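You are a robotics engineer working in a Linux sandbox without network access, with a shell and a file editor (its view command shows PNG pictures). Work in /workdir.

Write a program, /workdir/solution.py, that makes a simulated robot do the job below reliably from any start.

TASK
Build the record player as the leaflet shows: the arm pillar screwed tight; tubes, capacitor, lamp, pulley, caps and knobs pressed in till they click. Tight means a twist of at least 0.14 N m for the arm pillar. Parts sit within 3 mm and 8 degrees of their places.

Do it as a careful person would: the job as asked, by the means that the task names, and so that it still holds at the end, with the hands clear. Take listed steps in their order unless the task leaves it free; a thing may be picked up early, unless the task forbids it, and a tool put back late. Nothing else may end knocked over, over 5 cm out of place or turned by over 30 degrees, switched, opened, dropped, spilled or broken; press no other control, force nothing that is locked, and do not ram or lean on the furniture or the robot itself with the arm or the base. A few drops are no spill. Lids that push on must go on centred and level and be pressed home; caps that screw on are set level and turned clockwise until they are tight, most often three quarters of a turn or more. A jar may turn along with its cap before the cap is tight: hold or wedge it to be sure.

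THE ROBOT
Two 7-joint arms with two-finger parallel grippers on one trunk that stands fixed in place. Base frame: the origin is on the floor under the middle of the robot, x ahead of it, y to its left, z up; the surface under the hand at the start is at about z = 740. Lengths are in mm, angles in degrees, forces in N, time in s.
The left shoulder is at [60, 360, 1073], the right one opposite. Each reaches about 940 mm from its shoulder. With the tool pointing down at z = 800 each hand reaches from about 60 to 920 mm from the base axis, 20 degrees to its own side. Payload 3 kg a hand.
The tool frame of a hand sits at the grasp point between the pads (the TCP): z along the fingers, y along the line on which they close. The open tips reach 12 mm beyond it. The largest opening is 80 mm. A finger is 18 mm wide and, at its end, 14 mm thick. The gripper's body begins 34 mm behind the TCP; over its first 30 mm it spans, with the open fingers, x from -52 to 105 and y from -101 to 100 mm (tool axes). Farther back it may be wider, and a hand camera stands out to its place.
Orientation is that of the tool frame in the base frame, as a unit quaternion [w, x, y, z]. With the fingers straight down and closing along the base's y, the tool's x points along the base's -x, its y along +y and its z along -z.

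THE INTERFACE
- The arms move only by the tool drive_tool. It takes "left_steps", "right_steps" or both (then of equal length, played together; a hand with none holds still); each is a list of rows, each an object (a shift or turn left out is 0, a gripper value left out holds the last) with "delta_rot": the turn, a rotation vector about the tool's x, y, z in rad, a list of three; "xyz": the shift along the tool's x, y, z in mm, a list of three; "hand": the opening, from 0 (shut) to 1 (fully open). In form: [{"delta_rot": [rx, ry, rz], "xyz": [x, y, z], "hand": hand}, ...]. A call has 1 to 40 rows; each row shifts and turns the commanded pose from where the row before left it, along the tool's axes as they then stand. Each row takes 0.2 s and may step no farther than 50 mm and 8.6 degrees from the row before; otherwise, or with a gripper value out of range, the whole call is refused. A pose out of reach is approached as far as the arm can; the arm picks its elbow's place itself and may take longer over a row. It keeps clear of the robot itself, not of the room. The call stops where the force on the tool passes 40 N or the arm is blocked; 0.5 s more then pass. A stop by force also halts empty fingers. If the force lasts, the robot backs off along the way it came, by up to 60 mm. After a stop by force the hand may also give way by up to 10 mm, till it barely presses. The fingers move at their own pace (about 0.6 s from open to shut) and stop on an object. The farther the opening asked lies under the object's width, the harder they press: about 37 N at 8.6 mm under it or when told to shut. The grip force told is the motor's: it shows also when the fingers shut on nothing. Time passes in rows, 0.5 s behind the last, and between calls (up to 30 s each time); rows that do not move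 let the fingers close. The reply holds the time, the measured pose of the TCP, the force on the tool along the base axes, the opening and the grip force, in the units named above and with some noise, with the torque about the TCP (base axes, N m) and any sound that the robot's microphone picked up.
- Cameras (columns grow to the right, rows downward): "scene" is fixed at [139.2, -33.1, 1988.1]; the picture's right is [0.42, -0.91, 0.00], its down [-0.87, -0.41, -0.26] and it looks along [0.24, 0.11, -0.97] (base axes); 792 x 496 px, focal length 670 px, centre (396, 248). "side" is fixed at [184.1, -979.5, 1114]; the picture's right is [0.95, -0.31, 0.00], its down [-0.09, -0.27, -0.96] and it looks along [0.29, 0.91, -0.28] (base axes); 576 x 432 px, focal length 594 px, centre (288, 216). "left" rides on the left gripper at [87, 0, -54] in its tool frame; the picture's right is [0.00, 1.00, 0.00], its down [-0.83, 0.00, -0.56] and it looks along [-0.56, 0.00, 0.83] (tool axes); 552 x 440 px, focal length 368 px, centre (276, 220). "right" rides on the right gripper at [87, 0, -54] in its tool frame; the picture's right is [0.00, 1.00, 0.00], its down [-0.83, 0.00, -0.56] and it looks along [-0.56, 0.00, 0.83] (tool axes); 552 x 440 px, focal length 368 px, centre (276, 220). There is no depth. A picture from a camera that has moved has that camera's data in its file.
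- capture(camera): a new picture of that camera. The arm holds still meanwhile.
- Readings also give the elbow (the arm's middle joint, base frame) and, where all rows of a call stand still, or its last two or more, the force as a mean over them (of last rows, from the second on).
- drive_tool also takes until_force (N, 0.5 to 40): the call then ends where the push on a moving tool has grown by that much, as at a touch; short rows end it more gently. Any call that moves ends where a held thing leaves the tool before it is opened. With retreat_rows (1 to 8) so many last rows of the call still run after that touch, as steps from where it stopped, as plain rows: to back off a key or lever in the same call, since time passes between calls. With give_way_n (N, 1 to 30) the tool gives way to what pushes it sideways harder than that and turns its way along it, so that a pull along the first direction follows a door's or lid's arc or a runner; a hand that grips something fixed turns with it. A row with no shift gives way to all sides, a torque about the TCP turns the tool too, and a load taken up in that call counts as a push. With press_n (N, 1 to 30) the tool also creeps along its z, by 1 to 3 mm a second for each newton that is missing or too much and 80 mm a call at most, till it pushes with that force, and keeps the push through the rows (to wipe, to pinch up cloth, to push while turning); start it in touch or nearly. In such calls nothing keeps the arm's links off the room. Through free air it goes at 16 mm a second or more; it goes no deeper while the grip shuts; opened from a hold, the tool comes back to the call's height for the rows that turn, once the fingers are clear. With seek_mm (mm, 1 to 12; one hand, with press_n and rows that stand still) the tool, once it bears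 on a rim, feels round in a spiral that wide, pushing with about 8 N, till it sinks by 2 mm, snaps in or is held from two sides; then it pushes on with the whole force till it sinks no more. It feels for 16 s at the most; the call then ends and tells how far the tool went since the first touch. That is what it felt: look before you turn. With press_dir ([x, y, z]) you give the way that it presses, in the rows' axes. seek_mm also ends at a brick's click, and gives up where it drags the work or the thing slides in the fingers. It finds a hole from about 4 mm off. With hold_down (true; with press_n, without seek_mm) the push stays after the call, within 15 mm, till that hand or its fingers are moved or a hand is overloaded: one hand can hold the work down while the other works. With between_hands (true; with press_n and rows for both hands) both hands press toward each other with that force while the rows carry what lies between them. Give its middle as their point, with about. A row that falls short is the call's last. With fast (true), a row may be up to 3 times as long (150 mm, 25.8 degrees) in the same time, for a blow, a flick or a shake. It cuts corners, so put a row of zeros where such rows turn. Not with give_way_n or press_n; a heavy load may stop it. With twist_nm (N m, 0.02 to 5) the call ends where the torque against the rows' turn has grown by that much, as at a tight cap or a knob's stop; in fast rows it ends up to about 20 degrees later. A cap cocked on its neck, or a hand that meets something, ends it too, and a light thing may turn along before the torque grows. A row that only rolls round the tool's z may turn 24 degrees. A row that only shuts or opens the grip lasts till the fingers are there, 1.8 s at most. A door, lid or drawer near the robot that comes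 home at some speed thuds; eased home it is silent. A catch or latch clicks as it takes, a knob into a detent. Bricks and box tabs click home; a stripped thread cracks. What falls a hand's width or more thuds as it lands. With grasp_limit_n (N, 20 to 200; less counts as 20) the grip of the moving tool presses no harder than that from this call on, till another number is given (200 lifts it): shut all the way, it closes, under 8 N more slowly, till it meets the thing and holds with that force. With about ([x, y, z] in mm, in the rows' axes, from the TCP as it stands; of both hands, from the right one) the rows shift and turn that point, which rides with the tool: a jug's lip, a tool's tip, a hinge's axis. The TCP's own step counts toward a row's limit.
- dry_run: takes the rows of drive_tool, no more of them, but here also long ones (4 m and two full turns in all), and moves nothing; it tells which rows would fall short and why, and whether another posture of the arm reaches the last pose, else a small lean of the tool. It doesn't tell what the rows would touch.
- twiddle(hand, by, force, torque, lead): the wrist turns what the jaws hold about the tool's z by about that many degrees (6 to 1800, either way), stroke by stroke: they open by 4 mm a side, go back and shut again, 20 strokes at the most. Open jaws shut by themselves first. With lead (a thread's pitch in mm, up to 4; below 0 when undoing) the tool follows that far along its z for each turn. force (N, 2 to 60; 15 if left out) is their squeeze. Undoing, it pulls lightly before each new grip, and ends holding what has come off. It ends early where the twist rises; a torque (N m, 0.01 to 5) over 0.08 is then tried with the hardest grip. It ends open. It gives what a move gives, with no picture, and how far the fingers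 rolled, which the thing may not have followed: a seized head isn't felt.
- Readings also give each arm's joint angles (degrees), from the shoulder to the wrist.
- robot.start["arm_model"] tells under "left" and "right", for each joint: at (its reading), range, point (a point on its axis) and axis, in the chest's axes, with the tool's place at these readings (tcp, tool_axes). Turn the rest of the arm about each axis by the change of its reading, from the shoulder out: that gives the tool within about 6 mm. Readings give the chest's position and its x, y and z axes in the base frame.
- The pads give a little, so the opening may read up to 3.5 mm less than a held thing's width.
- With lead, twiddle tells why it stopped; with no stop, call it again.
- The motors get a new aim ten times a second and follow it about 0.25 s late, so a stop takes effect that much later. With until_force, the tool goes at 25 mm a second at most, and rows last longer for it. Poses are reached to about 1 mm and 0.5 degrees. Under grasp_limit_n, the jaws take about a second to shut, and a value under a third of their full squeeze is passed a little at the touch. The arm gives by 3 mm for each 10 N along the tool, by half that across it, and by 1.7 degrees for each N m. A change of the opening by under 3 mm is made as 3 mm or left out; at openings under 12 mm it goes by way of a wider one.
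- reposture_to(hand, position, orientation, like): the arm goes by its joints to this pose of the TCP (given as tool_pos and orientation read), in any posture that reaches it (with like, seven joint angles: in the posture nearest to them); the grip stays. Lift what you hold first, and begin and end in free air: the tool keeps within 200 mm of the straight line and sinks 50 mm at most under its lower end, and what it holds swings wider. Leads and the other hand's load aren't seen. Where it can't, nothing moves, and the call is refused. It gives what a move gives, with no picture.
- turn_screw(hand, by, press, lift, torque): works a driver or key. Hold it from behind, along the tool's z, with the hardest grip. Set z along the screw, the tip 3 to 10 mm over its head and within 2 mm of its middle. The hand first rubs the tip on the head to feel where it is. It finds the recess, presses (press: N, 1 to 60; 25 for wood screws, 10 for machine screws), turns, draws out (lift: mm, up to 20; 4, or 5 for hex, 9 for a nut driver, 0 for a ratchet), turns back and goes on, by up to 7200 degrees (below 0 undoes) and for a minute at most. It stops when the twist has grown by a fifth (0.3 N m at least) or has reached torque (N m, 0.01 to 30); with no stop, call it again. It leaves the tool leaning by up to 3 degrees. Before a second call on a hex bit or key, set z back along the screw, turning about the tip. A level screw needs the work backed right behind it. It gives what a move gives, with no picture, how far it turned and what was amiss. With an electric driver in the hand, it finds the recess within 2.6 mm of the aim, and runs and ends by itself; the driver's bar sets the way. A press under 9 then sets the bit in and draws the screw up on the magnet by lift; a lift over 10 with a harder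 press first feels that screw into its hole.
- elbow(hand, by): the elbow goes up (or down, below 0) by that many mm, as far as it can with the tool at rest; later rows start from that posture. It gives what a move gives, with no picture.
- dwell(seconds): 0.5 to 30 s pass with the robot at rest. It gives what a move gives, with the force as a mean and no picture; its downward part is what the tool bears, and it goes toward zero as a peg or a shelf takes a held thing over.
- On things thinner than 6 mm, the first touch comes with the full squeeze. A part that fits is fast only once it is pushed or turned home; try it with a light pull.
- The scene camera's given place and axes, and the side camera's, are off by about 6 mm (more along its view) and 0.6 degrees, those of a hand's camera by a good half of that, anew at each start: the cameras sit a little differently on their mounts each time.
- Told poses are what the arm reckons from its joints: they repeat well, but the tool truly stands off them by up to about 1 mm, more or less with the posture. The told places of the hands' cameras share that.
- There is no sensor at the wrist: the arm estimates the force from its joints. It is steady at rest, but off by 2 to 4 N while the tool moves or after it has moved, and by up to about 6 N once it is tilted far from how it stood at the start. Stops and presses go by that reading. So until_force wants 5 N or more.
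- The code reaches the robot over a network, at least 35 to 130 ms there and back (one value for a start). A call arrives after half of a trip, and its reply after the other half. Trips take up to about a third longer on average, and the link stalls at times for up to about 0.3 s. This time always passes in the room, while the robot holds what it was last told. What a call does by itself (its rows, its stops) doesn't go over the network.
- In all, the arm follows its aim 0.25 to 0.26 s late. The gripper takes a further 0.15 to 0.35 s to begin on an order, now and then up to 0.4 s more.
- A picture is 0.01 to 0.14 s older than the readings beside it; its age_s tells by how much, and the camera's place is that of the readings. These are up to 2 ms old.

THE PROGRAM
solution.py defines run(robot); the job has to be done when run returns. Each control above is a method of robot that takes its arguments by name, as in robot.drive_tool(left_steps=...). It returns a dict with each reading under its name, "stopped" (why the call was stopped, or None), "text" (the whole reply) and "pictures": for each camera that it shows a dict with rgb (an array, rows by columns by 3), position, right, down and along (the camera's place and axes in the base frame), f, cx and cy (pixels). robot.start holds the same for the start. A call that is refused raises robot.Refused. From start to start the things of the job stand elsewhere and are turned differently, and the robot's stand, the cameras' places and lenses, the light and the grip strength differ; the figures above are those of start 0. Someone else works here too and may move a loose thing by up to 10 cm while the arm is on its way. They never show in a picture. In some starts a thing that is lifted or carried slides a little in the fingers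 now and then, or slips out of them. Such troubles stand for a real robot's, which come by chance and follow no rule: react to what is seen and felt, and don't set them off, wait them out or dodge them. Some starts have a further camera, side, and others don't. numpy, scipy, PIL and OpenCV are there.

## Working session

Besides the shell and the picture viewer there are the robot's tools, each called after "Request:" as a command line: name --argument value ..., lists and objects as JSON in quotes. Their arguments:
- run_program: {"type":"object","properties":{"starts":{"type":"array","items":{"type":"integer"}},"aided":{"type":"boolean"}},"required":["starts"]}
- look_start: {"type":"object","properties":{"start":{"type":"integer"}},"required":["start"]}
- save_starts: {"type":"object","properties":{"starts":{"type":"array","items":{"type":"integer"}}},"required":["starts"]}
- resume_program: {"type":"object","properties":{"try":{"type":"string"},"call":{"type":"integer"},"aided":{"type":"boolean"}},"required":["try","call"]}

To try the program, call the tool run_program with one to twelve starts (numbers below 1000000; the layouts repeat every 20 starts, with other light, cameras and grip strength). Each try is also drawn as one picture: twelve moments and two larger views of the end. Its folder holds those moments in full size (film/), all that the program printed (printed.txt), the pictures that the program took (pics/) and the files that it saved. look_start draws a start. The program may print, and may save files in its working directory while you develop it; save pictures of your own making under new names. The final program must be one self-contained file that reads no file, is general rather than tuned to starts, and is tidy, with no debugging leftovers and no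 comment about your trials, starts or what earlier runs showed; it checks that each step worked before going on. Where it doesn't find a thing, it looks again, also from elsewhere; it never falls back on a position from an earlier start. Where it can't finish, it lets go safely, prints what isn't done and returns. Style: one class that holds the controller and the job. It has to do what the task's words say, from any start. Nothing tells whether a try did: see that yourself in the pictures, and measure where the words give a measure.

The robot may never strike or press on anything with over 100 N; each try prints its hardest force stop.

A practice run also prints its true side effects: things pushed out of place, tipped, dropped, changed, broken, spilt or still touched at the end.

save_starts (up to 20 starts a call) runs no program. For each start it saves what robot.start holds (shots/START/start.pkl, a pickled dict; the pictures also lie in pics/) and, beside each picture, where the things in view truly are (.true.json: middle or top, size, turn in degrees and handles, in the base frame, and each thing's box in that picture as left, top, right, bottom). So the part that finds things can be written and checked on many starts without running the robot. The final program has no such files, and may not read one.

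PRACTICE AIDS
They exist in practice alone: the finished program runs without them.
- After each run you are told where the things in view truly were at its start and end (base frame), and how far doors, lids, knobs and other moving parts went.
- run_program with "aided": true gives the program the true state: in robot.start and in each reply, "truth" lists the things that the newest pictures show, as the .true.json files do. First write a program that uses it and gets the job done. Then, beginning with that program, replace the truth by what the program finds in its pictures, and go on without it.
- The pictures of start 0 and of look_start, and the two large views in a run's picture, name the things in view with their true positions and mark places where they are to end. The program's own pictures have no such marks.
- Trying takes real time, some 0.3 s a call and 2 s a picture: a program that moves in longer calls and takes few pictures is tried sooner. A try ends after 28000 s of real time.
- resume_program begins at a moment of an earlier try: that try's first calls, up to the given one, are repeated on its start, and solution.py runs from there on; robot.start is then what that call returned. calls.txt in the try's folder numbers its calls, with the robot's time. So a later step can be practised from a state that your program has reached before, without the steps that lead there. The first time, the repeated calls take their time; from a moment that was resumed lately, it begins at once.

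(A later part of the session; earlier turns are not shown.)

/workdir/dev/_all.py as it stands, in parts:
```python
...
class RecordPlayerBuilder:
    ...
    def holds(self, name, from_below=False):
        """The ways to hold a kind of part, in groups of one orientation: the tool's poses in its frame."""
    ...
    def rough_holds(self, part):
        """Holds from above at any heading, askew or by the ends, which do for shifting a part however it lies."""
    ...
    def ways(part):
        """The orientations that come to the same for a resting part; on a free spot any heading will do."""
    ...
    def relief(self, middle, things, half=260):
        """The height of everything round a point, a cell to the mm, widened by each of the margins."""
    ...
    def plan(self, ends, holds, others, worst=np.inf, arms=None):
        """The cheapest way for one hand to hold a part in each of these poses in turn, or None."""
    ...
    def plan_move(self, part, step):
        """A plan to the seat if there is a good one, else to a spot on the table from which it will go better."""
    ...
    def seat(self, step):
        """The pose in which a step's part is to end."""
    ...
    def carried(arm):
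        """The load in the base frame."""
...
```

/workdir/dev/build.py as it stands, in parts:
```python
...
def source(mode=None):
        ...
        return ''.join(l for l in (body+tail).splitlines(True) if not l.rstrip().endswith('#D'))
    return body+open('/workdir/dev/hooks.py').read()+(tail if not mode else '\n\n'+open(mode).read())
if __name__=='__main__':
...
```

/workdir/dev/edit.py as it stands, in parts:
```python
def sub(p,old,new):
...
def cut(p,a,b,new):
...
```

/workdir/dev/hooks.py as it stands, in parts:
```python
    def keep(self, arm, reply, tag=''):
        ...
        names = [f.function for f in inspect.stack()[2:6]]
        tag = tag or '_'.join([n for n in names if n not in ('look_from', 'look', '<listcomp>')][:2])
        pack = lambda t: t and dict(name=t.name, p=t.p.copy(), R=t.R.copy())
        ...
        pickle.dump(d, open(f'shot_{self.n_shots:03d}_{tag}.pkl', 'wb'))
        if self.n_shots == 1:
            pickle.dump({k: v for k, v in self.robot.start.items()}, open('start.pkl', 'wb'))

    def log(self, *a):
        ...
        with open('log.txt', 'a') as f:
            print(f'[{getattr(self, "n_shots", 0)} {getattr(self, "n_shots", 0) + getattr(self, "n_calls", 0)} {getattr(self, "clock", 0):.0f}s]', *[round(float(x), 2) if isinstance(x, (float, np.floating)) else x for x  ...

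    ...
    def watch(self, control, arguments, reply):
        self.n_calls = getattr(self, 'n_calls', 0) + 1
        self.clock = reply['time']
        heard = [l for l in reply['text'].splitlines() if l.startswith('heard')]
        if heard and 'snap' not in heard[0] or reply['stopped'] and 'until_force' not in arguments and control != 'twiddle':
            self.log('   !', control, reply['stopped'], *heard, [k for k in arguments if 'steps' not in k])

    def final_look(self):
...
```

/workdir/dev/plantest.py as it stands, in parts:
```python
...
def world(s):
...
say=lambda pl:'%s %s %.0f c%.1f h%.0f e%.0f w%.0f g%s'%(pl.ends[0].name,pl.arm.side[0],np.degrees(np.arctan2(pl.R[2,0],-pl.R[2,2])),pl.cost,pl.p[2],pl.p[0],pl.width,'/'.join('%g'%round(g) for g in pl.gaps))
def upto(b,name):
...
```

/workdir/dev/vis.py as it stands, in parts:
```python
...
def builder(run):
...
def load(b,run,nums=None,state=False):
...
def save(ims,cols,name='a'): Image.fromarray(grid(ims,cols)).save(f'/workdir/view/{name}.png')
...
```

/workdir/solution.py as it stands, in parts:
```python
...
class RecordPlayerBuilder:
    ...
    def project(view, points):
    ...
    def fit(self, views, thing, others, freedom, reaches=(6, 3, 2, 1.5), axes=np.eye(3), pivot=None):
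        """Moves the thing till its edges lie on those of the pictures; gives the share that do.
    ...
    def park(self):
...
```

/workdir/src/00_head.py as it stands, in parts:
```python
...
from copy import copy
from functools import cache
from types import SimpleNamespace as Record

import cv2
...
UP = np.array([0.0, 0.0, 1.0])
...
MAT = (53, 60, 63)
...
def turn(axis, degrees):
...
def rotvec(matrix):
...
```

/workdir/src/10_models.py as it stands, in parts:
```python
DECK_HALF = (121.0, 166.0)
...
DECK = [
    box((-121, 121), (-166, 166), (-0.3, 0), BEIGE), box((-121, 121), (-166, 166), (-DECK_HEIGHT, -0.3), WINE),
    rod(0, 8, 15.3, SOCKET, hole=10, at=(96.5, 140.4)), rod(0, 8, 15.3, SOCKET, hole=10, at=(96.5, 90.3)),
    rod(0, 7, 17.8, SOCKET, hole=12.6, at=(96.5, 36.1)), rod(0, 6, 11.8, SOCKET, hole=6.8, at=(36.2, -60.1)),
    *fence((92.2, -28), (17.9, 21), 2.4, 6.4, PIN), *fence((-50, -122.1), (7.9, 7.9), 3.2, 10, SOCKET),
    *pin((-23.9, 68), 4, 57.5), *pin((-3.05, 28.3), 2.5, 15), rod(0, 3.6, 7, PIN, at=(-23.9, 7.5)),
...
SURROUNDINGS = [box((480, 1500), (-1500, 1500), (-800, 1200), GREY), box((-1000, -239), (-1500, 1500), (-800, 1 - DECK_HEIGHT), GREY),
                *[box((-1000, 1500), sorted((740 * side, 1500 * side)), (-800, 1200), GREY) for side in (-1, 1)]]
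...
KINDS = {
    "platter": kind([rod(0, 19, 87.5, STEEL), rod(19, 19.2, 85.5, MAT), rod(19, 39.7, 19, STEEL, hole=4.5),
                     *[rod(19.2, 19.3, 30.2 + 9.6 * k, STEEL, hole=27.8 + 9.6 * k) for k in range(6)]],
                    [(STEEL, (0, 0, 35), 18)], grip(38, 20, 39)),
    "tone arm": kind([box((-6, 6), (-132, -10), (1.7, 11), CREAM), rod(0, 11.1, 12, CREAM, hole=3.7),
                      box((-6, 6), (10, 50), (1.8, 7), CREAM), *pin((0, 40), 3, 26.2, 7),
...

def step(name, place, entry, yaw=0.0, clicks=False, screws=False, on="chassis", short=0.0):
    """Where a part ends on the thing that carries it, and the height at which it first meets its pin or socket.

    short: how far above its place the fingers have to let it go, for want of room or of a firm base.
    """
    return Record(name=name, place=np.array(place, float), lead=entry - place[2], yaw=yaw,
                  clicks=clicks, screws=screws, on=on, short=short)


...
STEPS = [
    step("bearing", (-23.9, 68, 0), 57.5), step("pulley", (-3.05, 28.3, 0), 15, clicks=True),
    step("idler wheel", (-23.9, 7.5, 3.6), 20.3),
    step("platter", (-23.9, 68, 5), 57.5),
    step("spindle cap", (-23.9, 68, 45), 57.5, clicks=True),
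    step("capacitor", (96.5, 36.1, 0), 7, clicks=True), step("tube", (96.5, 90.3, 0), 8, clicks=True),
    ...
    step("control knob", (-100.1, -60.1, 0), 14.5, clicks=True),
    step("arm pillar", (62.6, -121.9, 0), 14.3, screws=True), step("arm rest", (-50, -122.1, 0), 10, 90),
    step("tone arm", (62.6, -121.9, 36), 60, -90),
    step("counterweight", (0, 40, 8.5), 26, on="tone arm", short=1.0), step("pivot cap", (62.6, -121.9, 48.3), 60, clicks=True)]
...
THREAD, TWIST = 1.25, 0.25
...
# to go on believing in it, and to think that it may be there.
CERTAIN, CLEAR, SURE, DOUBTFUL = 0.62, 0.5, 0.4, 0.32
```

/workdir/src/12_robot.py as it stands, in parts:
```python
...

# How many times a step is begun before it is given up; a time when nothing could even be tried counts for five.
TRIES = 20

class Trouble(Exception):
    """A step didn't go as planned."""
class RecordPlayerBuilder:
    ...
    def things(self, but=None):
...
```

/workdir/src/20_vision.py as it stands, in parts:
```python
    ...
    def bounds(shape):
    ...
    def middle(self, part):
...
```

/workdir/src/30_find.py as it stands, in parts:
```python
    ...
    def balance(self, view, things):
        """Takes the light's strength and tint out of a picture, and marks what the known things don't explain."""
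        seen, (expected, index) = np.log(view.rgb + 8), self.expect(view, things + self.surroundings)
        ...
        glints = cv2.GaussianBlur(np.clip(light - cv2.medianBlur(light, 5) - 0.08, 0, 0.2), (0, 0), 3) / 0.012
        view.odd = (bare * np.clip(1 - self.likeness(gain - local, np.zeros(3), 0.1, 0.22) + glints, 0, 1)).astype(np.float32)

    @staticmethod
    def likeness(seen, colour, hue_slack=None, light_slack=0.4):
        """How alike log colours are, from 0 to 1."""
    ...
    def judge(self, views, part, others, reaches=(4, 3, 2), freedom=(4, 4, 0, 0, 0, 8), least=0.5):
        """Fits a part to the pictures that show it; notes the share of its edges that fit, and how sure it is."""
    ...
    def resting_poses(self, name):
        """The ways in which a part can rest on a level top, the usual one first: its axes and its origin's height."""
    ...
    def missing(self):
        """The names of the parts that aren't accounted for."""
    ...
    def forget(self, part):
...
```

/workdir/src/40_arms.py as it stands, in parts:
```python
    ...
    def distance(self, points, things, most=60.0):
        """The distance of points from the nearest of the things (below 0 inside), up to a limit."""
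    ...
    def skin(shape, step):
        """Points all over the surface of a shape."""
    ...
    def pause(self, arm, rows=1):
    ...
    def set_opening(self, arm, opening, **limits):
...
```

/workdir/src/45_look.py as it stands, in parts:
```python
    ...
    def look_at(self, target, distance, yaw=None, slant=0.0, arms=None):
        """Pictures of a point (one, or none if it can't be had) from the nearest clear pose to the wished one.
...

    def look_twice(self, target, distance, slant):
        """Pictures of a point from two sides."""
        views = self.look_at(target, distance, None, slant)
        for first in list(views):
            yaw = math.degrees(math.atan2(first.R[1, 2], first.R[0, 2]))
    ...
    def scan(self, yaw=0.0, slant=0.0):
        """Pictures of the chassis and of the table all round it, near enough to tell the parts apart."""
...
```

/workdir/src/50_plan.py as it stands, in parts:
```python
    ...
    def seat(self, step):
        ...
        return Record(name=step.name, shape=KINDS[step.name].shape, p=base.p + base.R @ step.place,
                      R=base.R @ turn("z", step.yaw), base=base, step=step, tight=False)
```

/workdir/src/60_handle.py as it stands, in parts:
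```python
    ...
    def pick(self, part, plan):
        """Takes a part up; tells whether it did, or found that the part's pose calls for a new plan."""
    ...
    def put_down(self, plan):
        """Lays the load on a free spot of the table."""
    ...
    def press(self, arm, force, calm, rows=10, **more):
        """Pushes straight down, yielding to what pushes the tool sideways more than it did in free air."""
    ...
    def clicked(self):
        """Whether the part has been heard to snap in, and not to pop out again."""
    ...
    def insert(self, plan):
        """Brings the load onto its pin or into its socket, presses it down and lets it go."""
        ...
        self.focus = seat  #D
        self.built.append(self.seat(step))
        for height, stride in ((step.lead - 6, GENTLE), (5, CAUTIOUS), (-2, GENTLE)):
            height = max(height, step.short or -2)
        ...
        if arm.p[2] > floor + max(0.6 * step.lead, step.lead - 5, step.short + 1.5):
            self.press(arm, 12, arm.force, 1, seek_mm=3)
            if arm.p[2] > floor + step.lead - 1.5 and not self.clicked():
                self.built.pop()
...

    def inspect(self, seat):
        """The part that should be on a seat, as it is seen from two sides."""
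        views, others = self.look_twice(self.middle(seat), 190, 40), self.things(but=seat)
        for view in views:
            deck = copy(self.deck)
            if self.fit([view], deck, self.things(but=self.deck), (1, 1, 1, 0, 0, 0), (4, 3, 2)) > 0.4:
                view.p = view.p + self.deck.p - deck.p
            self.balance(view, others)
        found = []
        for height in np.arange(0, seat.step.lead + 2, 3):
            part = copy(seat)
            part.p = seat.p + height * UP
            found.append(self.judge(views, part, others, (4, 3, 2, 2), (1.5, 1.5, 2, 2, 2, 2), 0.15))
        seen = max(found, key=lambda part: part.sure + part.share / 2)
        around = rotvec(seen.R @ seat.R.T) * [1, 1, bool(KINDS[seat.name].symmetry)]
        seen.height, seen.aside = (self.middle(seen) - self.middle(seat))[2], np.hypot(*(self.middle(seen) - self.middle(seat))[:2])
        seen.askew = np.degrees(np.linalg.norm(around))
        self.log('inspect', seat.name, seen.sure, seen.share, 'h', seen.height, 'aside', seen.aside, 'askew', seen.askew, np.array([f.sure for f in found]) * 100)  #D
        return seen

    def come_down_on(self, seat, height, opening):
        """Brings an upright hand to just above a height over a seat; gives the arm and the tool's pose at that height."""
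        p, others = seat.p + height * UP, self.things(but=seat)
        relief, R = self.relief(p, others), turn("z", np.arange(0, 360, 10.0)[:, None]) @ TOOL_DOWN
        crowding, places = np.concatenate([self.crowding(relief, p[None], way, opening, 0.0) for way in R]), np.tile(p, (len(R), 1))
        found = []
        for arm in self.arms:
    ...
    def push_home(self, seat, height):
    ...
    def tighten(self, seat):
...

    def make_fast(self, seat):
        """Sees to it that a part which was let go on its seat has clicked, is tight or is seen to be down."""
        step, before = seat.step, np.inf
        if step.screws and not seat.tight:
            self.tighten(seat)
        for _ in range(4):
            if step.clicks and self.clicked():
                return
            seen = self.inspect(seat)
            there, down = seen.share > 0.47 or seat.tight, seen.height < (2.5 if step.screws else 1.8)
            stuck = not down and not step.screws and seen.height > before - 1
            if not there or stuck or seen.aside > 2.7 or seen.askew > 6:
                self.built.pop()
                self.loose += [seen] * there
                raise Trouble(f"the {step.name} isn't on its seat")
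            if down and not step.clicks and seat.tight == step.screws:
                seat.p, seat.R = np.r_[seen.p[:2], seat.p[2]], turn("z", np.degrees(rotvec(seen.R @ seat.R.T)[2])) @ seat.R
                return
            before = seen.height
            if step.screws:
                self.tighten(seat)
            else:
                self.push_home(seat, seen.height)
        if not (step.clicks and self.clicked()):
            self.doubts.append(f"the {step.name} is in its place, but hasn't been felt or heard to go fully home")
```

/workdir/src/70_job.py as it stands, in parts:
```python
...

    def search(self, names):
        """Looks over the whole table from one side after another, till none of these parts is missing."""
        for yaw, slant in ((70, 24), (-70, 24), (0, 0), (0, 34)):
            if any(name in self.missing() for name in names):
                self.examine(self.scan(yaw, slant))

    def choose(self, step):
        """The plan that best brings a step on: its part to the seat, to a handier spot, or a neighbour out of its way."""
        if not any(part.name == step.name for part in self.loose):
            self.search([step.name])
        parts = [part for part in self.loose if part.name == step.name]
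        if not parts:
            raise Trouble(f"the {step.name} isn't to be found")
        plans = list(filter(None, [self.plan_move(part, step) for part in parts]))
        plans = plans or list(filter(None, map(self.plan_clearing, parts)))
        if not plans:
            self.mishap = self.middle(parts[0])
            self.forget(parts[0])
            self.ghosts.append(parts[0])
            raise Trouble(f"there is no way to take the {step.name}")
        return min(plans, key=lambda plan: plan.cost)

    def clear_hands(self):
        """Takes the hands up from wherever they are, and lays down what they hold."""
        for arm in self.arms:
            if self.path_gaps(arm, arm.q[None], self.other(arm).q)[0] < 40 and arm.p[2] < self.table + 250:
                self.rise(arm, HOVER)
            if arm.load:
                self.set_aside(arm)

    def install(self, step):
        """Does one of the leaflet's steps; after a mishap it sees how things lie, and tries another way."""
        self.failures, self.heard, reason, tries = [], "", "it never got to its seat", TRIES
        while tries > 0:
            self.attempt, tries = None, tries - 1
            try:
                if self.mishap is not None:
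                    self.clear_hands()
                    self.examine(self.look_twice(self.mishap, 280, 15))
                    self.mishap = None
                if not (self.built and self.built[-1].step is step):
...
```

```bash
cd /workdir; ls -la . dev | head -80; tail -50 solution.py; du -sh runs/* | sort -h | tail -3
```

```text
.:
total 156
drwxr-xr-x  9 agent agent   4096 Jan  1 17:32 .
drwxr-xr-x 22 root  root    4096 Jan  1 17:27 ..
drwxr-xr-x  3 agent agent   4096 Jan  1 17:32 dev
drwxr-xr-x  2 agent agent   4096 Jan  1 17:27 pics
drwxr-xr-x 91 agent agent   4096 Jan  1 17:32 runs
drwxr-xr-x 22 agent agent   4096 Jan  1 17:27 shots
-rw-r--r--  1 agent agent 111542 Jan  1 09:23 solution.py
drwxr-xr-x  2 agent agent   4096 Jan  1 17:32 src
drwxr-xr-x  3 agent agent   4096 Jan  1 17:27 start0
drwxr-xr-x  2 agent agent   4096 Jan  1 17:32 view

dev:
total 360
drwxr-xr-x 3 agent agent   4096 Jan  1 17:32 .
drwxr-xr-x 9 agent agent   4096 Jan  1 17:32 ..
-rw-r--r-- 1 agent agent 109838 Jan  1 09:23 _all.py
-rw-r--r-- 1 agent agent   2420 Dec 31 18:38 base.py
-rw-r--r-- 1 agent agent    708 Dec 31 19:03 build.py
-rw-r--r-- 1 agent agent   1608 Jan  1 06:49 carrytest.py
-rw-r--r-- 1 agent agent   1195 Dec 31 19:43 colours.py
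-rw-r--r-- 1 agent agent    595 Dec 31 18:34 crops.py
-rw-r--r-- 1 agent agent   1348 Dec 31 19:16 deckfit.py
-rw-r--r-- 1 agent agent   1098 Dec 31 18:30 e1.py
-rw-r--r-- 1 agent agent   1347 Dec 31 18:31 e2.py
-rw-r--r-- 1 agent agent   2012 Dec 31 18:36 e3.py
-rw-r--r-- 1 agent agent    448 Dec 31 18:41 e4.py
-rw-r--r-- 1 agent agent    496 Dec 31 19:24 e5.py
-rw-r--r-- 1 agent agent    861 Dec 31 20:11 e6.py
-rw-r--r-- 1 agent agent    575 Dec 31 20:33 e7.py
-rw-r--r-- 1 agent agent   1138 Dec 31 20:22 e8.py
-rw-r--r-- 1 agent agent    756 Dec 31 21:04 e9.py
-rw-r--r-- 1 agent agent    401 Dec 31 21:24 edit.py
-rw-r--r-- 1 agent agent   1023 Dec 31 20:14 fast.py
-rw-r--r-- 1 agent agent    708 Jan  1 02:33 findtest.py
-rw-r--r-- 1 agent agent    647 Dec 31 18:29 geo.py
-rw-r--r-- 1 agent agent   1531 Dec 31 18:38 hand.py
-rw-r--r-- 1 agent agent   2247 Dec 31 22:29 hooks.py
-rw-r--r-- 1 agent agent    954 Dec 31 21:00 inhand.py
-rw-r--r-- 1 agent agent   1492 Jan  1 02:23 inspecttest.py
-rw-r--r-- 1 agent agent   3154 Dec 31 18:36 kin.py
-rw-r--r-- 1 agent agent    615 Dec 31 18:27 montage.py
-rw-r--r-- 1 agent agent    970 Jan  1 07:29 noway.py
-rw-r--r-- 1 agent agent    754 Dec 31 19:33 partcrops.py
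-rw-r--r-- 1 agent agent   4207 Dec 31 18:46 partfit.py
-rw-r--r-- 1 agent agent   1465 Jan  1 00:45 plantest.py
-rw-r--r-- 1 agent agent   1069 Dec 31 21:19 rechecktest.py
-rw-r--r-- 1 agent agent   1766 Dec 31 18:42 rect.py
-rw-r--r-- 1 agent agent   3320 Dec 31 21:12 shapefit.py
-rw-r--r-- 1 agent agent    895 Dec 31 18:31 show.py
-rw-r--r-- 1 agent agent    875 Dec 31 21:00 slides.py
-rw-r--r-- 1 agent agent   1311 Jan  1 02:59 slidetest.py
drwxr-xr-x 2 agent agent   4096 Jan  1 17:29 src_v1
-rw-r--r-- 1 agent agent    538 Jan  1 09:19 t.py
-rw-r--r-- 1 agent agent    948 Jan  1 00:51 t10.py
-rw-r--r-- 1 agent agent   1866 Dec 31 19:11 t2.py
-rw-r--r-- 1 agent agent  71836 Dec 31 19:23 truths.pkl
-rw-r--r-- 1 agent agent   4580 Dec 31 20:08 vis.py
-rw-r--r-- 1 agent agent    835 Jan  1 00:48 why.py
        if heard and 'snap' not in heard[0] or reply['stopped'] and 'until_force' not in arguments and control != 'twiddle':
            self.log('   !', control, reply['stopped'], *heard, [k for k in arguments if 'steps' not in k])

    def final_look(self):
        if self.deck:
            for yaw in (0, 90, -90):
                self.look_at(self.deck.p + [0, 0, 20], 300, yaw, 34)


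TRIES = 12
class Dropper(RecordPlayerBuilder):
    fuse = None
    def hazard(self, arm, q):
        self.last_way = q
        return super().hazard(arm, q)
    def carry(self, arm, p, R, like):
        if not self.dropped and self.rng.random() < 0.45:
            self.fuse, self.dropped = -self.rng.uniform(0.25, 1.0), True
        try:
            super().carry(arm, p, R, like)
        finally:
            self.fuse = None
    def follow(self, arm, places, ways, **stops):
        import inspect
        if self.fuse is not None and inspect.stack()[1].function == 'carry':
            if self.fuse < 0:
                self.fuse = max(1, int(-self.fuse * (len(self.last_way) - 1)))
            if self.fuse <= len(places):
                super().follow(arm, places[:self.fuse], ways[:self.fuse])
                self.log('DROP', arm.load.name, self.middle(self.carried(arm)) - self.deck.p)
                self.set_opening(arm, arm.width + 10)
                self.set_opening(arm, 0)
                self.log('STILL HELD')
                return {'stopped': 'held'}
            self.fuse -= len(places)
        return super().follow(arm, places, ways, **stops)
    def install(self, step):
        self.dropped = False
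        if not hasattr(self, 'rng'):
            self.rng = np.random.default_rng(int(abs(self.deck.p[0] * 1000)))
        try:
            super().install(step)
        except (Trouble, StopIteration) as t:
            self.log('GAVE UP', step.name, t); print('GAVE UP', step.name, t)
            self.lost = getattr(self, 'lost', Counter()) + Counter([step.name] * (step.name in self.missing()))
    def missing(self):
        return super().missing() - getattr(self, 'lost', Counter())

def run(robot):
    Dropper(robot).build()
204M	runs/020_start4
243M	runs/020_start0
289M	runs/022_start7
```

```bash
cd /workdir; sed -n '/^TRIES = 12/,$p' solution.py > dev/x_drop.py; wc -l dev/x_drop.py
for r in runs/020_start{0,1,2,4,5} runs/021_* runs/022_*; do echo "== $r $(grep -c 'PLAN' $r/log.txt)"; grep -B3 "slipped" $r/log.txt | grep -vE "^--" | awk '/grip/{g=$3} /way/{w=$0} /slipped/{print "   ", g, $0}' | cut -c1-90; done
```

```text
41 dev/x_drop.py
== runs/020_start0 37
== runs/020_start1 17
    944s] [111 584 950s] TROUBLE capacitor the capacitor slipped out of the fingers
== runs/020_start2 25
== runs/020_start4 37
    2230s] [187 1401 2233s] TROUBLE counterweight the counterweight slipped out of the fin
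== runs/020_start5 3
    341s] [47 228 344s] TROUBLE pulley the pulley slipped out of the fingers
== runs/021_start0 23
== runs/021_start1 25
    471s] [55 323 473s] TROUBLE platter the platter slipped out of the fingers
    2017s] [149 1231 2019s] TROUBLE counterweight the counterweight slipped out of the fin
== runs/021_start2 25
== runs/021_start3 18
    755s] [71 469 761s] TROUBLE capacitor the capacitor slipped out of the fingers
    797s] [75 498 802s] TROUBLE capacitor the capacitor slipped out of the fingers
    936s] [84 581 939s] TROUBLE tube the tube slipped out of the fingers
    936s] [110 832 1378s] TROUBLE transformer the transformer slipped out of the fingers
== runs/021_start4 23
    429s] [52 284 431s] TROUBLE idler wheel the idler wheel slipped out of the fingers
    816s] [80 519 818s] TROUBLE tube the tube slipped out of the fingers
== runs/021_start5 3
    323s] [43 215 328s] TROUBLE pulley the pulley slipped out of the fingers
== runs/022_start3 29
== runs/022_start5 26
== runs/022_start6 21
== runs/022_start7 13
    638s] [62 402 643s] TROUBLE capacitor the capacitor slipped out of the fingers
    638s] [88 678 1124s] TROUBLE transformer the transformer slipped out of the fingers
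== runs/022_start8 22
== runs/022_start9 18
```

```bash
cd /workdir; for r in runs/022_*; do echo "== $r"; grep -B6 -A4 "slipped" $r/log.txt | grep -E "grip|way|carry|slipped|found|!" | cut -c1-130; done | head -70
```

```text
== runs/022_start3
== runs/022_start5
== runs/022_start6
== runs/022_start7
[62 400 638s] grip 31.4 31.6 [ 0.3 -1.4  4.3]
[62 400 638s]    way 6 55 30.05 [ 37.7  40.4  58.2  74.2  79.   94.8 109.9 111.4 119.1 134.9 129.  129.9 128.4 125.3]
[62 402 643s]    ! drive_tool stopped in row 7 (right hand): the held thing left the tool; the commanded pose is now the measured 
[62 402 643s] TROUBLE capacitor the capacitor slipped out of the fingers
[64 411 655s] found capacitor [ 415.9 -381.4  756.1] [-1.  0.  0.] 0.61
[88 672 1114s] grip 34.0 34 [-1.3  0.   2.6]
[88 672 1114s]    way 7 27 21.3 [ 64.1 105.7 116.7 117.  123.1 125.1 123.6]
[88 675 1120s]    carry 9 [ 14.5   2.1 -14.6  -0.6   8.1   2.   -5.5] 2.4
[88 678 1124s]    ! drive_tool stopped in row 7 (left hand): the held thing left the tool; the commanded pose is now the measured 
[88 678 1124s] TROUBLE transformer the transformer slipped out of the fingers
== runs/022_start8
== runs/022_start9
```

```bash
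cd /workdir; rm -rf runs/020_*/shot_* runs/01[1-9]_*/shot_* runs/006_*/shot_* runs/008_*/shot_* runs/*/film runs/*/pics; du -sh runs; cat > dev/t.py <<'E'
from plantest import *
import cProfile,pstats
b=world(15); st=upto(b,'tube'); b.forget([p for p in b.loose if p.name=='tube'][0]); b.built.append(b.seat(st)); st=STEPS[7]
p=[p for p in b.loose if p.name=='tube'][0]
for yaw in (-78,102):
    p.R=turn('z',yaw)@turn('y',94); p.p=np.array([605,199,755.])-p.R@[0,0,36.5]
    pr=cProfile.Profile(); pr.enable(); pl=b.plan_move(p,st); pr.disable(); print(pl and say(pl))
pstats.Stats(pr).sort_stats('cumtime').print_stats(14)
E
timeout 550 python dev/t.py | cut -c1-150
```

```text
2.4G	runs
tube l -90 c14.6 h18 e-8 w30 g8/8
tube l -50 c3.3 h44 e-2 w27 g8/8
         973731 function calls in 2.185 seconds

   Ordered by: cumulative time
   List reduced from 202 to 14 due to restriction <14>

   ncalls  tottime  percall  cumtime  percall filename:lineno(function)
        1    0.000    0.000    2.185    2.185 /workdir/dev/_all.py:1454(plan_move)
        1    0.002    0.002    2.185    2.185 /workdir/dev/_all.py:1381(plan)
       24    0.003    0.000    0.958    0.040 /workdir/dev/_all.py:1400(best_postures)
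       59    0.010    0.000    0.816    0.014 /workdir/dev/_all.py:1366(stations)
      744    0.213    0.000    0.797    0.001 /workdir/dev/_all.py:1352(crowding)
       96    0.083    0.001    0.724    0.008 /workdir/dev/_all.py:801(inverse)
       48    0.003    0.000    0.573    0.012 /workdir/dev/_all.py:816(postures)
     3832    0.438    0.000    0.563    0.000 /workdir/dev/_all.py:1341(headroom)
        2    0.001    0.001    0.403    0.202 /workdir/dev/_all.py:1329(relief)
        2    0.156    0.078    0.358    0.179 /workdir/dev/_all.py:318(cast)
     2256    0.163    0.000    0.350    0.000 /workdir/dev/_all.py:789(forward)
       96    0.003    0.000    0.205    0.002 /workdir/dev/_all.py:892(arm_gaps)
      192    0.076    0.000    0.162    0.001 /workdir/dev/_all.py:845(distance)
     2016    0.045    0.000    0.146    0.000 /workdir/dev/_all.py:82(rotvec)
```

```bash
cd /workdir; cat > dev/falltest.py <<'E'
from plantest import *
rng=np.random.default_rng(int(sys.argv[1])); t0=time.time(); out=[]; Wd={}
while time.time()-t0<float(sys.argv[2]):
    s=int(rng.integers(20)); 
    if s not in Wd: Wd[s]=world(s); Wd[s].all=list(Wd[s].loose)
    b=Wd[s]; b.loose=list(b.all); b.built=[]; k=int(rng.integers(18)); st=STEPS[k]
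    if st.name in('platter','tone arm'): continue
    for x in STEPS[:k]: b.forget([p for p in b.loose if p.name==x.name][0]); b.built.append(b.seat(x))
    p=[p for p in b.loose if p.name==st.name][0]; b.forget(p); O=b.things(); start=p.p.copy(); seat=b.seat(st).p
    poses=b.resting_poses(p.name); R,h=poses[rng.integers(len(poses))]
    if not KINDS[p.name].symmetry and rng.random()<.4: R,h=min(poses,key=lambda q:abs(q[0][2,2]))
    for _ in range(50):
        q=Record(name=p.name,shape=p.shape,R=turn('z',rng.uniform(0,360))@R); c=start+(seat-start)*rng.uniform(0,1)+rng.normal(0,25,3)
        d=c[:2]-b.deck.p[:2]; on=(np.abs(d)<DECK_HALF).all(); top=b.deck.p[2] if on else b.table
        if on and k>3 and np.hypot(*(d-[-23.9,68]))<87: top+=24.3
        q.p=np.r_[c[:2],0]-q.R@np.mean(b.bounds(q.shape),0); q.p[2]=top+h+.1
        pts=b.skin(q.shape,2.)@q.R.T+q.p; pts=pts[pts[:,2]>top+1.5]; gap=b.distance(pts,O).min()
        wall=b.distance(pts,[b.deck]).min()
        if gap>0 and (on or wall<15) and d[0]>-230: break
    else: continue
    rel=b.relief(q.p,O+b.columns)
    pl=b.plan([q],b.holds(q.name,q.R[2,2]<-.5)+b.rough_holds(q),O,14.)
    out.append((s,k,q.p,q.R,on,pl and pl.cost))
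    if not pl: print('NONE',s,k,p.name,'deck' if on else 'wall',(b.middle(q)-b.deck.p).round(),q.R[:,2].round(1),'wall %.0f'%wall,flush=True)
for on in (True,False): v=[o[5] for o in out if o[4]==on]; print(on,len(v),sum(x is None for x in v))
pickle.dump(out,open(f'/tmp/fall{sys.argv[1]}.pkl','wb'))
E
(ALL=0 timeout 500 python dev/falltest.py 1 330 > /tmp/f1.txt 2>&1 &); ALL=0 timeout 500 python dev/falltest.py 2 330 > /tmp/f2.txt 2>&1; sleep 15; cat /tmp/f1.txt /tmp/f2.txt
```

```text
NONE 11 14 arm rest wall [ -91. -190.  -51.] [0.9 0.4 0.2] wall 8
NONE 4 14 arm rest wall [-147.  -58.  -55.] [ 0.5 -0.9  0. ] wall 4
NONE 18 6 tube wall [ -2. 191. -47.] [ 1.   0.2 -0.1] wall 4
NONE 13 17 pivot cap deck [   7. -130.    9.] [ 0. -0. -1.] wall 2
NONE 11 14 arm rest wall [ -58. -192.  -51.] [0.8 0.5 0.2] wall 7
True 108 1
False 25 4
NONE 16 6 tube wall [-150.   93.  -47.] [ 0.1  1.  -0.1] wall 14
NONE 7 16 counterweight wall [ 139. -124.  -55.] [-0. -0. -1.] wall 6
NONE 13 17 pivot cap deck [ -77. -107.   11.] [-0.3  0.9  0. ] wall 2
NONE 14 11 control knob wall [-140. -168.  -50.] [-0.8 -0.6  0. ] wall 7
NONE 0 16 counterweight deck [  89. -128.    7.] [0. 0. 1.] wall 2
True 106 2
False 25 3
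```

```bash
cd /workdir; grep -h "inspect" runs/021_*/log.txt runs/022_*/log.txt | awk '{n=$5; if ($6 !~ /^[0-9]/) {n=$5"_"$6; $6=""; $0=$0} ; print n,$7,$9,$11,$13}' | sort | awk '{a[$1]=a[$1]" "$2"/"$3"/"$4"/"$5} END{for(k in a) print k":"a[k]}' | cut -c1-420; grep -h -A3 "inspect tone" runs/022_start3/log.txt | cut -c1-200; grep -B12 "inspect counter" runs/022_start3/log.txt | cut -c1-170
```

```text
counterweight: 0.65/0.13/0.9/1.39 0.66/0.47/0.23/0.83 0.7/0.67/0.77/1.12 0.75/0.4/1.18/1.16 0.81/0.49/0.77/0.75 0.82/0.79/0.53/1.22 0.84/0.46/0.95/1.27 0.87/0.8/0.72/0.62
platter: 0.92/0.49/0.43/0.61 0.92/0.52/0.25/0.29 0.93/0.44/0.45/0.85 0.94/0.23/0.57/0.43 0.94/0.27/0.44/0.35 0.94/0.36/0.38/0.37 0.95/0.02/0.69/0.29 0.95/0.27/0.77/0.42 0.95/0.4/0.42/0.36 0.95/0.54/0.36/2.08 0.96/-0.02/0.71/0.17
arm_rest: 0.7/1.05/0.66/0.4 0.72/0.3/0.85/0.45 0.72/0.81/0.99/0.91 0.75/0.61/0.29/0.54 0.75/0.61/0.62/1.82 0.77/0.54/0.43/0.47 0.79/0.36/0.35/1.15 0.79/0.69/0.95/1.91
arm_pillar: 0.46/3.93/0.47/1.46 0.53/0.05/0.48/0.36 0.57/3.95/0.62/1.4 0.58/-0.39/0.29/0.72 0.64/4.33/0.88/1.82 0.66/0.24/0.6/0.49 0.66/3.84/0.86/1.46 0.66/4.6/0.9/1.06 0.69/4.23/0.4/0.91 0.71/3.69/0.47/0.82 0.72/4.31/0.91/0.59 0.75/4.07/0.96/0.87 0.81/0.66/0.72/0.45 0.83/0.32/0.51/0.36 0.84/0.17/0.52/0.3 0.85/0.23/0.6/0.29 0.85/0.81/0.73/0.38
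idler_wheel: 0.85/0.75/0.31/1.73 0.85/0.9/0.57/0.6 0.86/0.45/0.33/0.36 0.87/0.69/0.41/1.43 0.88/0.63/0.36/0.84 0.88/0.67/0.28/0.61 0.89/0.58/0.74/2.44 0.89/0.81/0.46/0.22 0.9/0.76/0.59/2.09 0.91/0.54/0.46/0.59 0.92/0.96/0.17/2.7
transformer: 0.67/-0.6/0.95/0.88 0.73/-0.93/1.09/0.85 0.76/-0.25/0.61/2.61 0.76/0.39/0.51/1.59 0.78/0.08/0.62/1.38 0.79/-0.01/1.09/0.17 0.8/0.31/0.94/1.34 0.83/-0.5/1.21/0.81 0.83/0.15/0.84/1.02
bearing: 0.72/-0.07/0.72/2.0 0.73/0.08/0.41/0.87 0.83/0.73/0.19/0.5 0.85/-0.24/0.57/1.34 0.86/-0.07/0.39/1.33 0.88/0.52/0.26/1.35 0.9/0.29/0.36/1.01 0.91/0.78/0.2/2.01 0.92/0.78/0.27/0.74 0.94/0.45/0.22/0.93 0.95/0.58/0.25/0.6 0.99/0.66/0.29/0.43
tone_arm: 0.61/1.31/1.03/0.83 0.63/0.87/1.48/0.16 0.64/-0.05/1.24/1.69 0.64/0.74/0.85/0.39 0.64/1.67/0.5/0.96 0.65/1.03/0.24/1.0 0.67/0.83/0.8/1.49 0.68/1.02/0.09/1.89
lamp: 0.79/1.4/0.53/1.1 0.82/1.2/0.36/0.31 0.83/1.32/0.24/0.26 0.86/1.3/0.32/0.36 0.86/1.38/0.43/0.2 0.88/1.2/0.18/0.73 0.88/1.73/0.5/0.44 0.89/1.76/0.11/0.35 0.89/1.89/0.42/0.21 0.93/1.61/0.43/0.29 0.94/1.46/0.4/0.17
[145 1195 2043s] inspect tone arm 0.49 0.64 h 1.67 aside 0.5 askew 0.96 [48.6 48.7 48.4 31.2 21.1 16.6 17.3 16.1 17.4]
[145 1195 2043s] PLAN counterweight right 1.38 pitch 10.0 [ 0.  0. 15.] 24 [8. 8.] seat
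[146 1199 2052s] recheck counterweight 0.79 0.89 [-0.4  0.  -0.1] -0.0 1
[147 1202 2059s] recheck counterweight 0.82 0.93 [ 0.3 -0.4 -0.4] -0.0 1
[146 1199 2052s] recheck counterweight 0.79 0.89 [-0.4  0.  -0.1] -0.0 1
[147 1202 2059s] recheck counterweight 0.82 0.93 [ 0.3 -0.4 -0.4] -0.0 1
[147 1214 2073s] at grasp [-0.1  0.  -0.3] [-0.1  0.3 -0.1]
[147 1215 2074s] grip 23.0 24 [ 1.8 -1.2  0.4]
[147 1215 2074s]    way 6 32 13.98 [ 34.3  39.7  34.3  34.3  77.2  97.1 126.6 155.8]
[147 1217 2080s]    carry 11 [-4.6  0.2  4.1 -0.3 -3.8  0.5  3. ] 1.11
[147 1218 2082s]    carry 10 [-10.6   0.4  10.2  -0.1  -4.5   0.3   3.6] 0.25
[147 1219 2085s]    carry 10 [-13.9   0.5  14.3  -0.   -5.8   0.3   4.1] 0.47
[148 1224 2089s] seat 0.42 [-0.1 -0.3 -0. ]
[148 1233 2100s]     down 11.5 False [ 0.3 -0.1 11.7] F [ 1.5 -0.6 -0.4] w 23.0
[148 1234 2101s]     down 5.0 False [ 0.1 -0.2  4.6] F [ 2.2 -1.2 -1.3] w 23.0
[148 1235 2102s]     down 1.0 False [0.  0.  1.2] F [ 1.3  0.2 -0.5] w 23.0
[151 1247 2116s] inspect counterweight 0.44 0.66 h 0.47 aside 0.23 askew 0.83 [42.6 43.6 37.3 20.9 21.7 18.4 18. ]
```

```bash
cd /workdir; cat > /tmp/e.py <<'E'
import sys; sys.path.insert(0,'/workdir/dev'); from edit import *
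sub('10_models.py','''on="chassis", short=0.0):''','''on="chassis", short=0.0, slack=1.8):''')
sub('10_models.py','''for want of room or of a firm base.
''','''for want of room or of a firm base.
    slack: how far above its place it may be seen and still count as down.
''')
sub('10_models.py','on=on, short=short)','on=on, short=short, slack=slack)')
sub('10_models.py','14.3, screws=True)','14.3, screws=True, slack=2.5)')
sub('10_models.py','60, -90),','60, -90, slack=2.5),')
sub('10_models.py','''CERTAIN, CLEAR, SURE, DOUBTFUL = 0.62, 0.5, 0.4, 0.32
''','''CERTAIN, CLEAR, SURE, DOUBTFUL = 0.62, 0.5, 0.4, 0.32

# The share of a part's edges that have to show where its seat is, for it to count as being there.
THERE = 0.47


''')
# the platter's top is open to seeds
sub('30_find.py','''        view.odd = (bare * np.clip(1 - self.likeness(gain - local, np.zeros(3), 0.1, 0.22) + glints, 0, 1)).astype(np.float32)
''','''        mat = np.isclose(expected[..., 0], math.log(MAT[0]), atol=0.01).astype(np.uint8)
        ringed = cv2.erode(cv2.dilate(mat, np.ones((15, 15))), np.ones((21, 21)))
        odd = bare * np.clip(1 - self.likeness(gain - local, np.zeros(3), 0.1, 0.22) + glints, 0, 1)
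        view.odd = np.maximum(odd, 0.7 * ringed).astype(np.float32)
''')
sub('30_find.py','''and marks what the known things don't explain."""''','''and marks what the known things don't or can't explain."""''')
sub('50_plan.py','base=base, step=step, tight=False)','base=base, step=step, tight=False, fast=False)')
sub('45_look.py','''    def look_twice(self, target, distance, slant):
        """Pictures of a point from two sides."""
        views = self.look_at(target, distance, None, slant)
''','''    def look_twice(self, target, distance, slant, yaw=None):
        """Pictures of a point from two sides."""
        views = self.look_at(target, distance, yaw, slant)
''')
# seating
sub('60_handle.py','''            self.press(arm, 12, arm.force, 1, seek_mm=3)
''','''            if seat.base is self.deck:
                self.press(arm, 12, arm.force, 1, seek_mm=3)
''')
cut('60_handle.py','    def inspect(self, seat):','    def come_down_on(','''    def inspect(self, seat):
        """The part that should be on a seat, as it is seen from two sides, or failing that from two others."""
        others, found = self.things(but=seat), []
        poses = [(height, 0) for height in np.arange(0, seat.step.lead + 2, 3)]
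        swings = [(height, swing) for height in (0, 3) for swing in np.arange(-70, 70, 1.5) if KINDS[seat.name].symmetry == 1]
        for distance, slant, yaw in ((190, 40, None), (240, 15, 45)):
            views = self.look_twice(self.middle(seat), distance, slant, yaw)
            for view in views:
                deck = copy(self.deck)
                if self.fit([view], deck, self.things(but=self.deck), (1, 1, 1, 0, 0, 0), (4, 3, 2)) > 0.4:
                    view.p = view.p + self.deck.p - deck.p
                self.balance(view, others)
            for height, swing in poses:
                part = copy(seat)
                part.p, part.R = seat.p + height * UP, turn("z", swing) @ seat.R
                found.append(self.judge(views, part, others, (4, 3, 2, 2), (1.5, 1.5, 2, 2, 2, 2), 0.15))
            seen, poses = max(found, key=lambda part: part.sure + part.share / 2), poses + swings
            if seen.share > THERE + 0.06:
                break
        around = rotvec(seen.R @ seat.R.T) * [1, 1, bool(KINDS[seat.name].symmetry)]
        shift = self.middle(seen) - self.middle(seat)
        seen.height, seen.aside, seen.askew = shift[2], np.hypot(*shift[:2]), np.degrees(np.linalg.norm(around))
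        self.log('inspect', seat.name, seen.sure, seen.share, 'h', seen.height, 'aside', seen.aside, 'askew', seen.askew, len(found))  #D
        return seen

''')
cut('60_handle.py','    def make_fast(self, seat):',None,'''    def make_fast(self, seat):
        """Sees to it that a part which was let go on its seat has clicked, is tight or is seen to be down."""
        step, before = seat.step, np.inf
        if step.screws and not seat.tight:
            self.tighten(seat)
        for _ in range(4):
            if step.clicks and self.clicked():
                return
            seen = self.inspect(seat)
            there, down = seen.share > THERE or seat.tight, seen.height < step.slack
            stuck = not down and not step.screws and seen.height > before - 1
            if not there or stuck or seen.aside > 2.7 or seen.askew > 6:
                self.built = [other for other in self.built if other is not seat]
                self.loose += [seen] * there
                raise Trouble(f"the {step.name} isn't on its seat")
            if down and not step.clicks and seat.tight == step.screws:
                seat.p, seat.R = np.r_[seen.p[:2], seat.p[2]], turn("z", np.degrees(rotvec(seen.R @ seat.R.T)[2])) @ seat.R
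                return
            before = seen.height
            if step.screws:
                self.tighten(seat)
            else:
                self.push_home(seat, seen.height)
        if not (step.clicks and self.clicked()):
            self.doubts.append(f"the {step.name} is in its place, but hasn't been felt or heard to go fully home")
''')
cut('70_job.py','    def search(self, names):','    def clear_hands(','''    def search(self, names):
        """Looks over the whole table from one side after another, till none of these parts is missing."""
        for yaw, slant in ((70, 24), (-70, 24), (0, 0), (0, 34)):
            if any(name in self.missing() for name in names):
                self.examine(self.scan(yaw, slant))

    def follow_deck(self, views):
        """Takes note of it if the chassis has been pushed aside, with all that is built on it."""
        found, old = [], copy(self.deck)
        for x, y, yaw in [(0, 0, 0)] + list(product((-30, -15, 0, 15, 30), (-30, -15, 0, 15, 30), (-6, 0, 6))):
            deck = Record(shape=DECK, p=old.p + [x, y, 0], R=turn("z", yaw) @ old.R)
            found.append((self.fit(views, deck, self.built + self.loose, (6, 6, 0, 0, 0, 2), (14, 10, 6, 4, 3, 2)), deck))
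            if found[0][0] > 0.55:
                break
        share, deck = max(found, key=lambda item: item[0])
        change = deck.R @ old.R.T
        self.log('deck', found[0][0], share, deck.p - old.p, np.degrees(rotvec(change))[2])  #D
        if share > 0.5 and np.linalg.norm(deck.p - old.p) + 120 * np.linalg.norm(rotvec(change)) > 2:
            for thing in [self.deck] + self.built:
                thing.p, thing.R = deck.p + change @ (thing.p - old.p), change @ thing.R

    def recover(self):
        """Frees the hands after a mishap, and sees how things lie round it and on the chassis."""
        self.clear_hands()
        views = self.look_twice(self.mishap, 280, 15)
        overhead = self.look_twice(self.deck.p, 330, 15)
        self.follow_deck(overhead)
        self.examine(views + overhead)
        for distance, yaw in ((240, 135), (340, -135)):
            if self.missing():
                self.examine(self.look_twice(self.mishap, distance, 25, yaw))
        for seat in self.built:
            if seat.name == "tone arm" and self.distance(self.mishap[None], [seat], 200.0)[0] < 150:
                seat.fast = False
        self.mishap = None

    def choose(self, step):
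        """The plan that best brings a step on: its part to the seat, to a handier spot, or a neighbour out of its way."""
        parts = [part for part in self.loose if part.name == step.name]
        plans = list(filter(None, [self.plan_move(part, step) for part in parts]))
        plans = plans or list(filter(None, map(self.plan_clearing, parts)))
        if not plans:
            self.mishap = self.middle(parts[0])
            self.forget(parts[0])
            self.ghosts.append(parts[0])
            raise Trouble(f"there is no way to take the {step.name}")
        return min(plans, key=lambda plan: plan.cost)

''')
cut('70_job.py','    def install(self, step):',None,'''    def steps_left(self):
        return [step for step in STEPS if not any(seat.step is step and seat.fast for seat in self.built)]

    def seated(self, step):
        return next((seat for seat in self.built if seat.step is step), None)

    def find(self, step):
        """Tells whether a step's part is known or can be found: lying about, or fallen onto its very seat."""
        if not self.seated(step) and all(part.name != step.name for part in self.loose):
            if self.inspect(self.seat(step)).share > THERE + 0.06:
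                self.built.append(self.seat(step))
            else:
                self.search([step.name])
        return self.seated(step) or any(part.name == step.name for part in self.loose)

    def advance(self, step):
        """Brings a step on by one move of a part."""
        if not self.seated(step):
            plan = self.choose(step)
            self.log('PLAN', plan.ends[0].name, plan.arm.side, plan.cost, 'pitch', np.degrees(np.arctan2(plan.R[2, 0], -plan.R[2, 2])), plan.p, plan.width, np.array(plan.gaps), 'seat' if plan.ends[-1].step else 'relay')  #D
            if not self.pick(plan.ends[0], plan):
                return
            if not plan.ends[-1].step:
                return self.put_down(plan)
            self.insert(plan)
        self.make_fast(self.seated(step))
        self.seated(step).fast, self.failures, self.heard = True, [], ""

    def assemble(self):
        """Does the leaflet's steps in their order; after a mishap it sees how things lie, and tries another way."""
        tries = Counter()
        while self.steps_left():
            step, self.attempt = self.steps_left()[0], None
            tries[id(step)] += 1
            if tries[id(step)] > TRIES:
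                raise Trouble(f"the {step.name} won't go into its place")
            try:
                if self.mishap is not None:
                    self.recover()
                elif self.find(step):
                    self.advance(step)
                else:
                    break
            except (Trouble, self.robot.Refused) as trouble:
                print(f"{step.name}: {trouble}")
                self.log('TROUBLE', step.name, trouble)  #D
                self.failures += [self.attempt] * bool(self.attempt)
                tries[id(step)] += 0 if self.attempt else 5
                if self.mishap is None:
                    self.mishap = (self.attempt or self.seat(step)).p
        if self.steps_left():
            raise Trouble(f"the {step.name} isn't to be found")

    def build(self):
        """Does the whole job, and tells how it ended."""
        try:
            self.get_bearings()
            self.assemble()
        except (Trouble, self.robot.Refused) as trouble:
            self.doubts.append(f"{trouble}; not fitted: {', '.join(step.name for step in self.steps_left())}")
        try:
            self.clear_hands()
            self.final_look()  #D
            self.park()
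        except (Trouble, self.robot.Refused) as trouble:
            self.doubts.append(f"the hands couldn't be taken away: {trouble}")
        for doubt in self.doubts:
            print("Not done:", doubt)
        if not self.doubts:
            print(f"All {len(STEPS)} parts are fitted; the arm pillar was tightened to {TWIST} N m.")
''')
sub('12_robot.py','''# How many times a step is begun before it is given up; a time when nothing could even be tried counts for five.
TRIES = 20''','''# How many moves and recoveries a step may take before it is given up; a time when nothing could even be tried counts for more.
TRIES = 32''')
sub('00_head.py','from functools import cache\n','from functools import cache\nfrom itertools import product\n')
sub('60_handle.py','''        self.built.append(self.seat(step))
        for height''','''        self.built.append(self.seat(step))
        for height''')
E
python /tmp/e.py
python - <<'E'
s=open('/workdir/dev/hooks.py').read()
s=s.replace('''{getattr(self, "clock", 0):.0f}s]''','''{getattr(self, "clock", 0):.0f}s/{time.time() - T0:.0f}w{time.process_time():.0f}c]''')
s=s.replace('''        self.clock = reply['time']
''','''        self.clock = reply['time']
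        if __import__('time').time() - T0 > CAP:
            self.log('CAP'); raise SystemExit('time cap')
''')
s=s.replace('''        if self.n_shots == 1:''','''        if 'recover' in tag and self.missing() and reply.get('truth') and getattr(self, 'told', None) is not self.mishap:
            for t in reply['truth']:
                if any(n in t['name'] and t['name'] != 'platter bearing' or n == t['name'].split()[-1] for n in self.missing()):
                    self.told = self.mishap; self.log('   truth', t['name'], np.array(t['centre']) - self.deck.p, 'tilt', t.get('tilt'), 'yaw', t['yaw'])
        if self.n_shots == 1:''').replace("not in ('look_from', 'look', '<listcomp>')","not in ('look_from', 'look', 'look_at', '<listcomp>')")
s+='''

T0, CAP = __import__('time').time(), 3300
'''
open('/workdir/dev/hooks.py','w').write(s)
E
sed -n 1,3p dev/edit.py | head -1; python dev/build.py; python -m pyflakes solution.py 2>&1 | head; cat > dev/t.py <<'E'
from vis import *
r='runs/022_start7'; b=builder(r); b.log=print
W=load(b,r,[107,108],True); k=W[0].d['built']; b.loose=b.loose[:len(b.loose)-k]; b.built=[]
for st in STEPS[:k]: b.built.append(b.seat(st))
b.surroundings=[Record(shape=SURROUNDINGS,p=b.deck.p,R=b.deck.R)]
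N=[int(os.path.basename(f).split('_')[1]) for f in sorted(glob.glob(r+'/shot_*'))]
V=[w for w in load(b,r,range(89,135)) if np.linalg.norm(b.project(w,b.deck.p)-w.centre)<170][:2]; print([w.n for w in V])
p0,R0=b.deck.p.copy(),b.deck.R.copy()
for d,yaw in (((0,0,0),0),((4,-3,0),1),((15,22,0),-5.6),((-30,10,0),9)):
    ch=turn('z',yaw)
    for t in [b.deck]+b.built: t.p,t.R=p0+d+ch@(t.p-p0),ch@t.R
    t0=time.time(); b.follow_deck(V); print(b.deck.p-p0,np.degrees(rotvec(b.deck.R@R0.T)),time.time()-t0)
w=W[1]; b.balance(w,b.things()); save([w.rgb.astype('u1'),(np.dstack([w.odd]*3)*255).astype('u1')],2)
E
timeout 500 python dev/t.py
```

```text
def sub(p,old,new):
1987 lines
python3.13: No module named pyflakes
[97, 108]
deck 0.8194773381750721 0.8194773381750721 [-0.03  0.69  0.  ] -0.04910983471551187
[0. 0. 0.] [0. 0. 0.] 0.27160072326660156
deck 0.7988520575325208 0.7988520575325208 [-4.02  3.69  0.  ] -1.0534370077197766
[-0.02  0.69  0.  ] [ 0.    0.   -0.05] 0.26300859451293945
deck 0.19029575824811792 0.7040672606284245 [-15.1  -21.92   0.  ] 5.6311589897528975
[-0.06  0.76  0.  ] [ 0.    0.   -0.02] 17.68673300743103
deck 0.20214013358395155 0.711138178488417 [30.14 -9.99  0.  ] -9.023892183629286
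[-0.03  0.75  0.  ] [ 0.    0.   -0.05] 17.05168890953064
```

```bash
cd /workdir; cat > /tmp/e.py <<'E'
import sys; sys.path.insert(0,'/workdir/dev'); from edit import *
sub('70_job.py','''self.seated(step).fast, self.failures, self.heard = True, [], ""''','''self.seated(step).fast, self.heard = True, ""''')
E
python /tmp/e.py; cat > dev/x_drop.py <<'E'
TRIES = 22
class Dropper(RecordPlayerBuilder):
    fuse, dropped = None, ()
    def hazard(self, arm, q):
        self.last_way = q
        return super().hazard(arm, q)
    def carry(self, arm, p, R, like):
        if not self.dropped:
            self.rng = np.random.default_rng(int(abs(self.deck.p[0] * 1000)))
        if len(self.steps_left()) not in self.dropped:
            self.dropped += (len(self.steps_left()),)
            if self.rng.random() < 0.6:
                self.fuse = -self.rng.uniform(0.2, 1.0)
        try:
            super().carry(arm, p, R, like)
        finally:
            self.fuse = None
    def follow(self, arm, places, ways, **stops):
        import sys
        if self.fuse is not None and sys._getframe(1).f_code.co_name == 'carry':
            if self.fuse < 0:
                self.fuse = max(1, int(-self.fuse * (len(self.last_way) - 1)))
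            if self.fuse <= len(places):
                super().follow(arm, places[:self.fuse], ways[:self.fuse])
                self.log('DROP', arm.load.name, self.middle(self.carried(arm)) - self.deck.p)
                name, arm.load, self.mishap = arm.load.name, None, arm.p - 20 * UP
                self.set_opening(arm, arm.width + 10)
                self.pause(arm, 3)
                raise Trouble(f'dropped the {name}')
            self.fuse -= len(places)
        return super().follow(arm, places, ways, **stops)
    def search(self, names):
        if any(name in self.missing() for name in names):
            self.examine(self.scan(70, 24), fallen=False)
    def assemble(self):
        for _ in range(4):
            try:
                return super().assemble()
            except Trouble as t:
                step = self.steps_left()[0]
                self.log('GAVE UP', step.name, t); print('GAVE UP', step.name, t)
                if step.name in ('tone arm', 'arm pillar'):
                    return
                if not self.seated(step):
                    self.built.append(self.seat(step))
                self.seated(step).fast = True

def run(robot):
    Dropper(robot).build()
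E
python dev/build.py dev/x_drop.py; for s in 10:lamp; do timeout 400 python dev/plantest.py $s; done
```

```text
2034 lines
10 60 s: NONE there is no way to take the lamp
```

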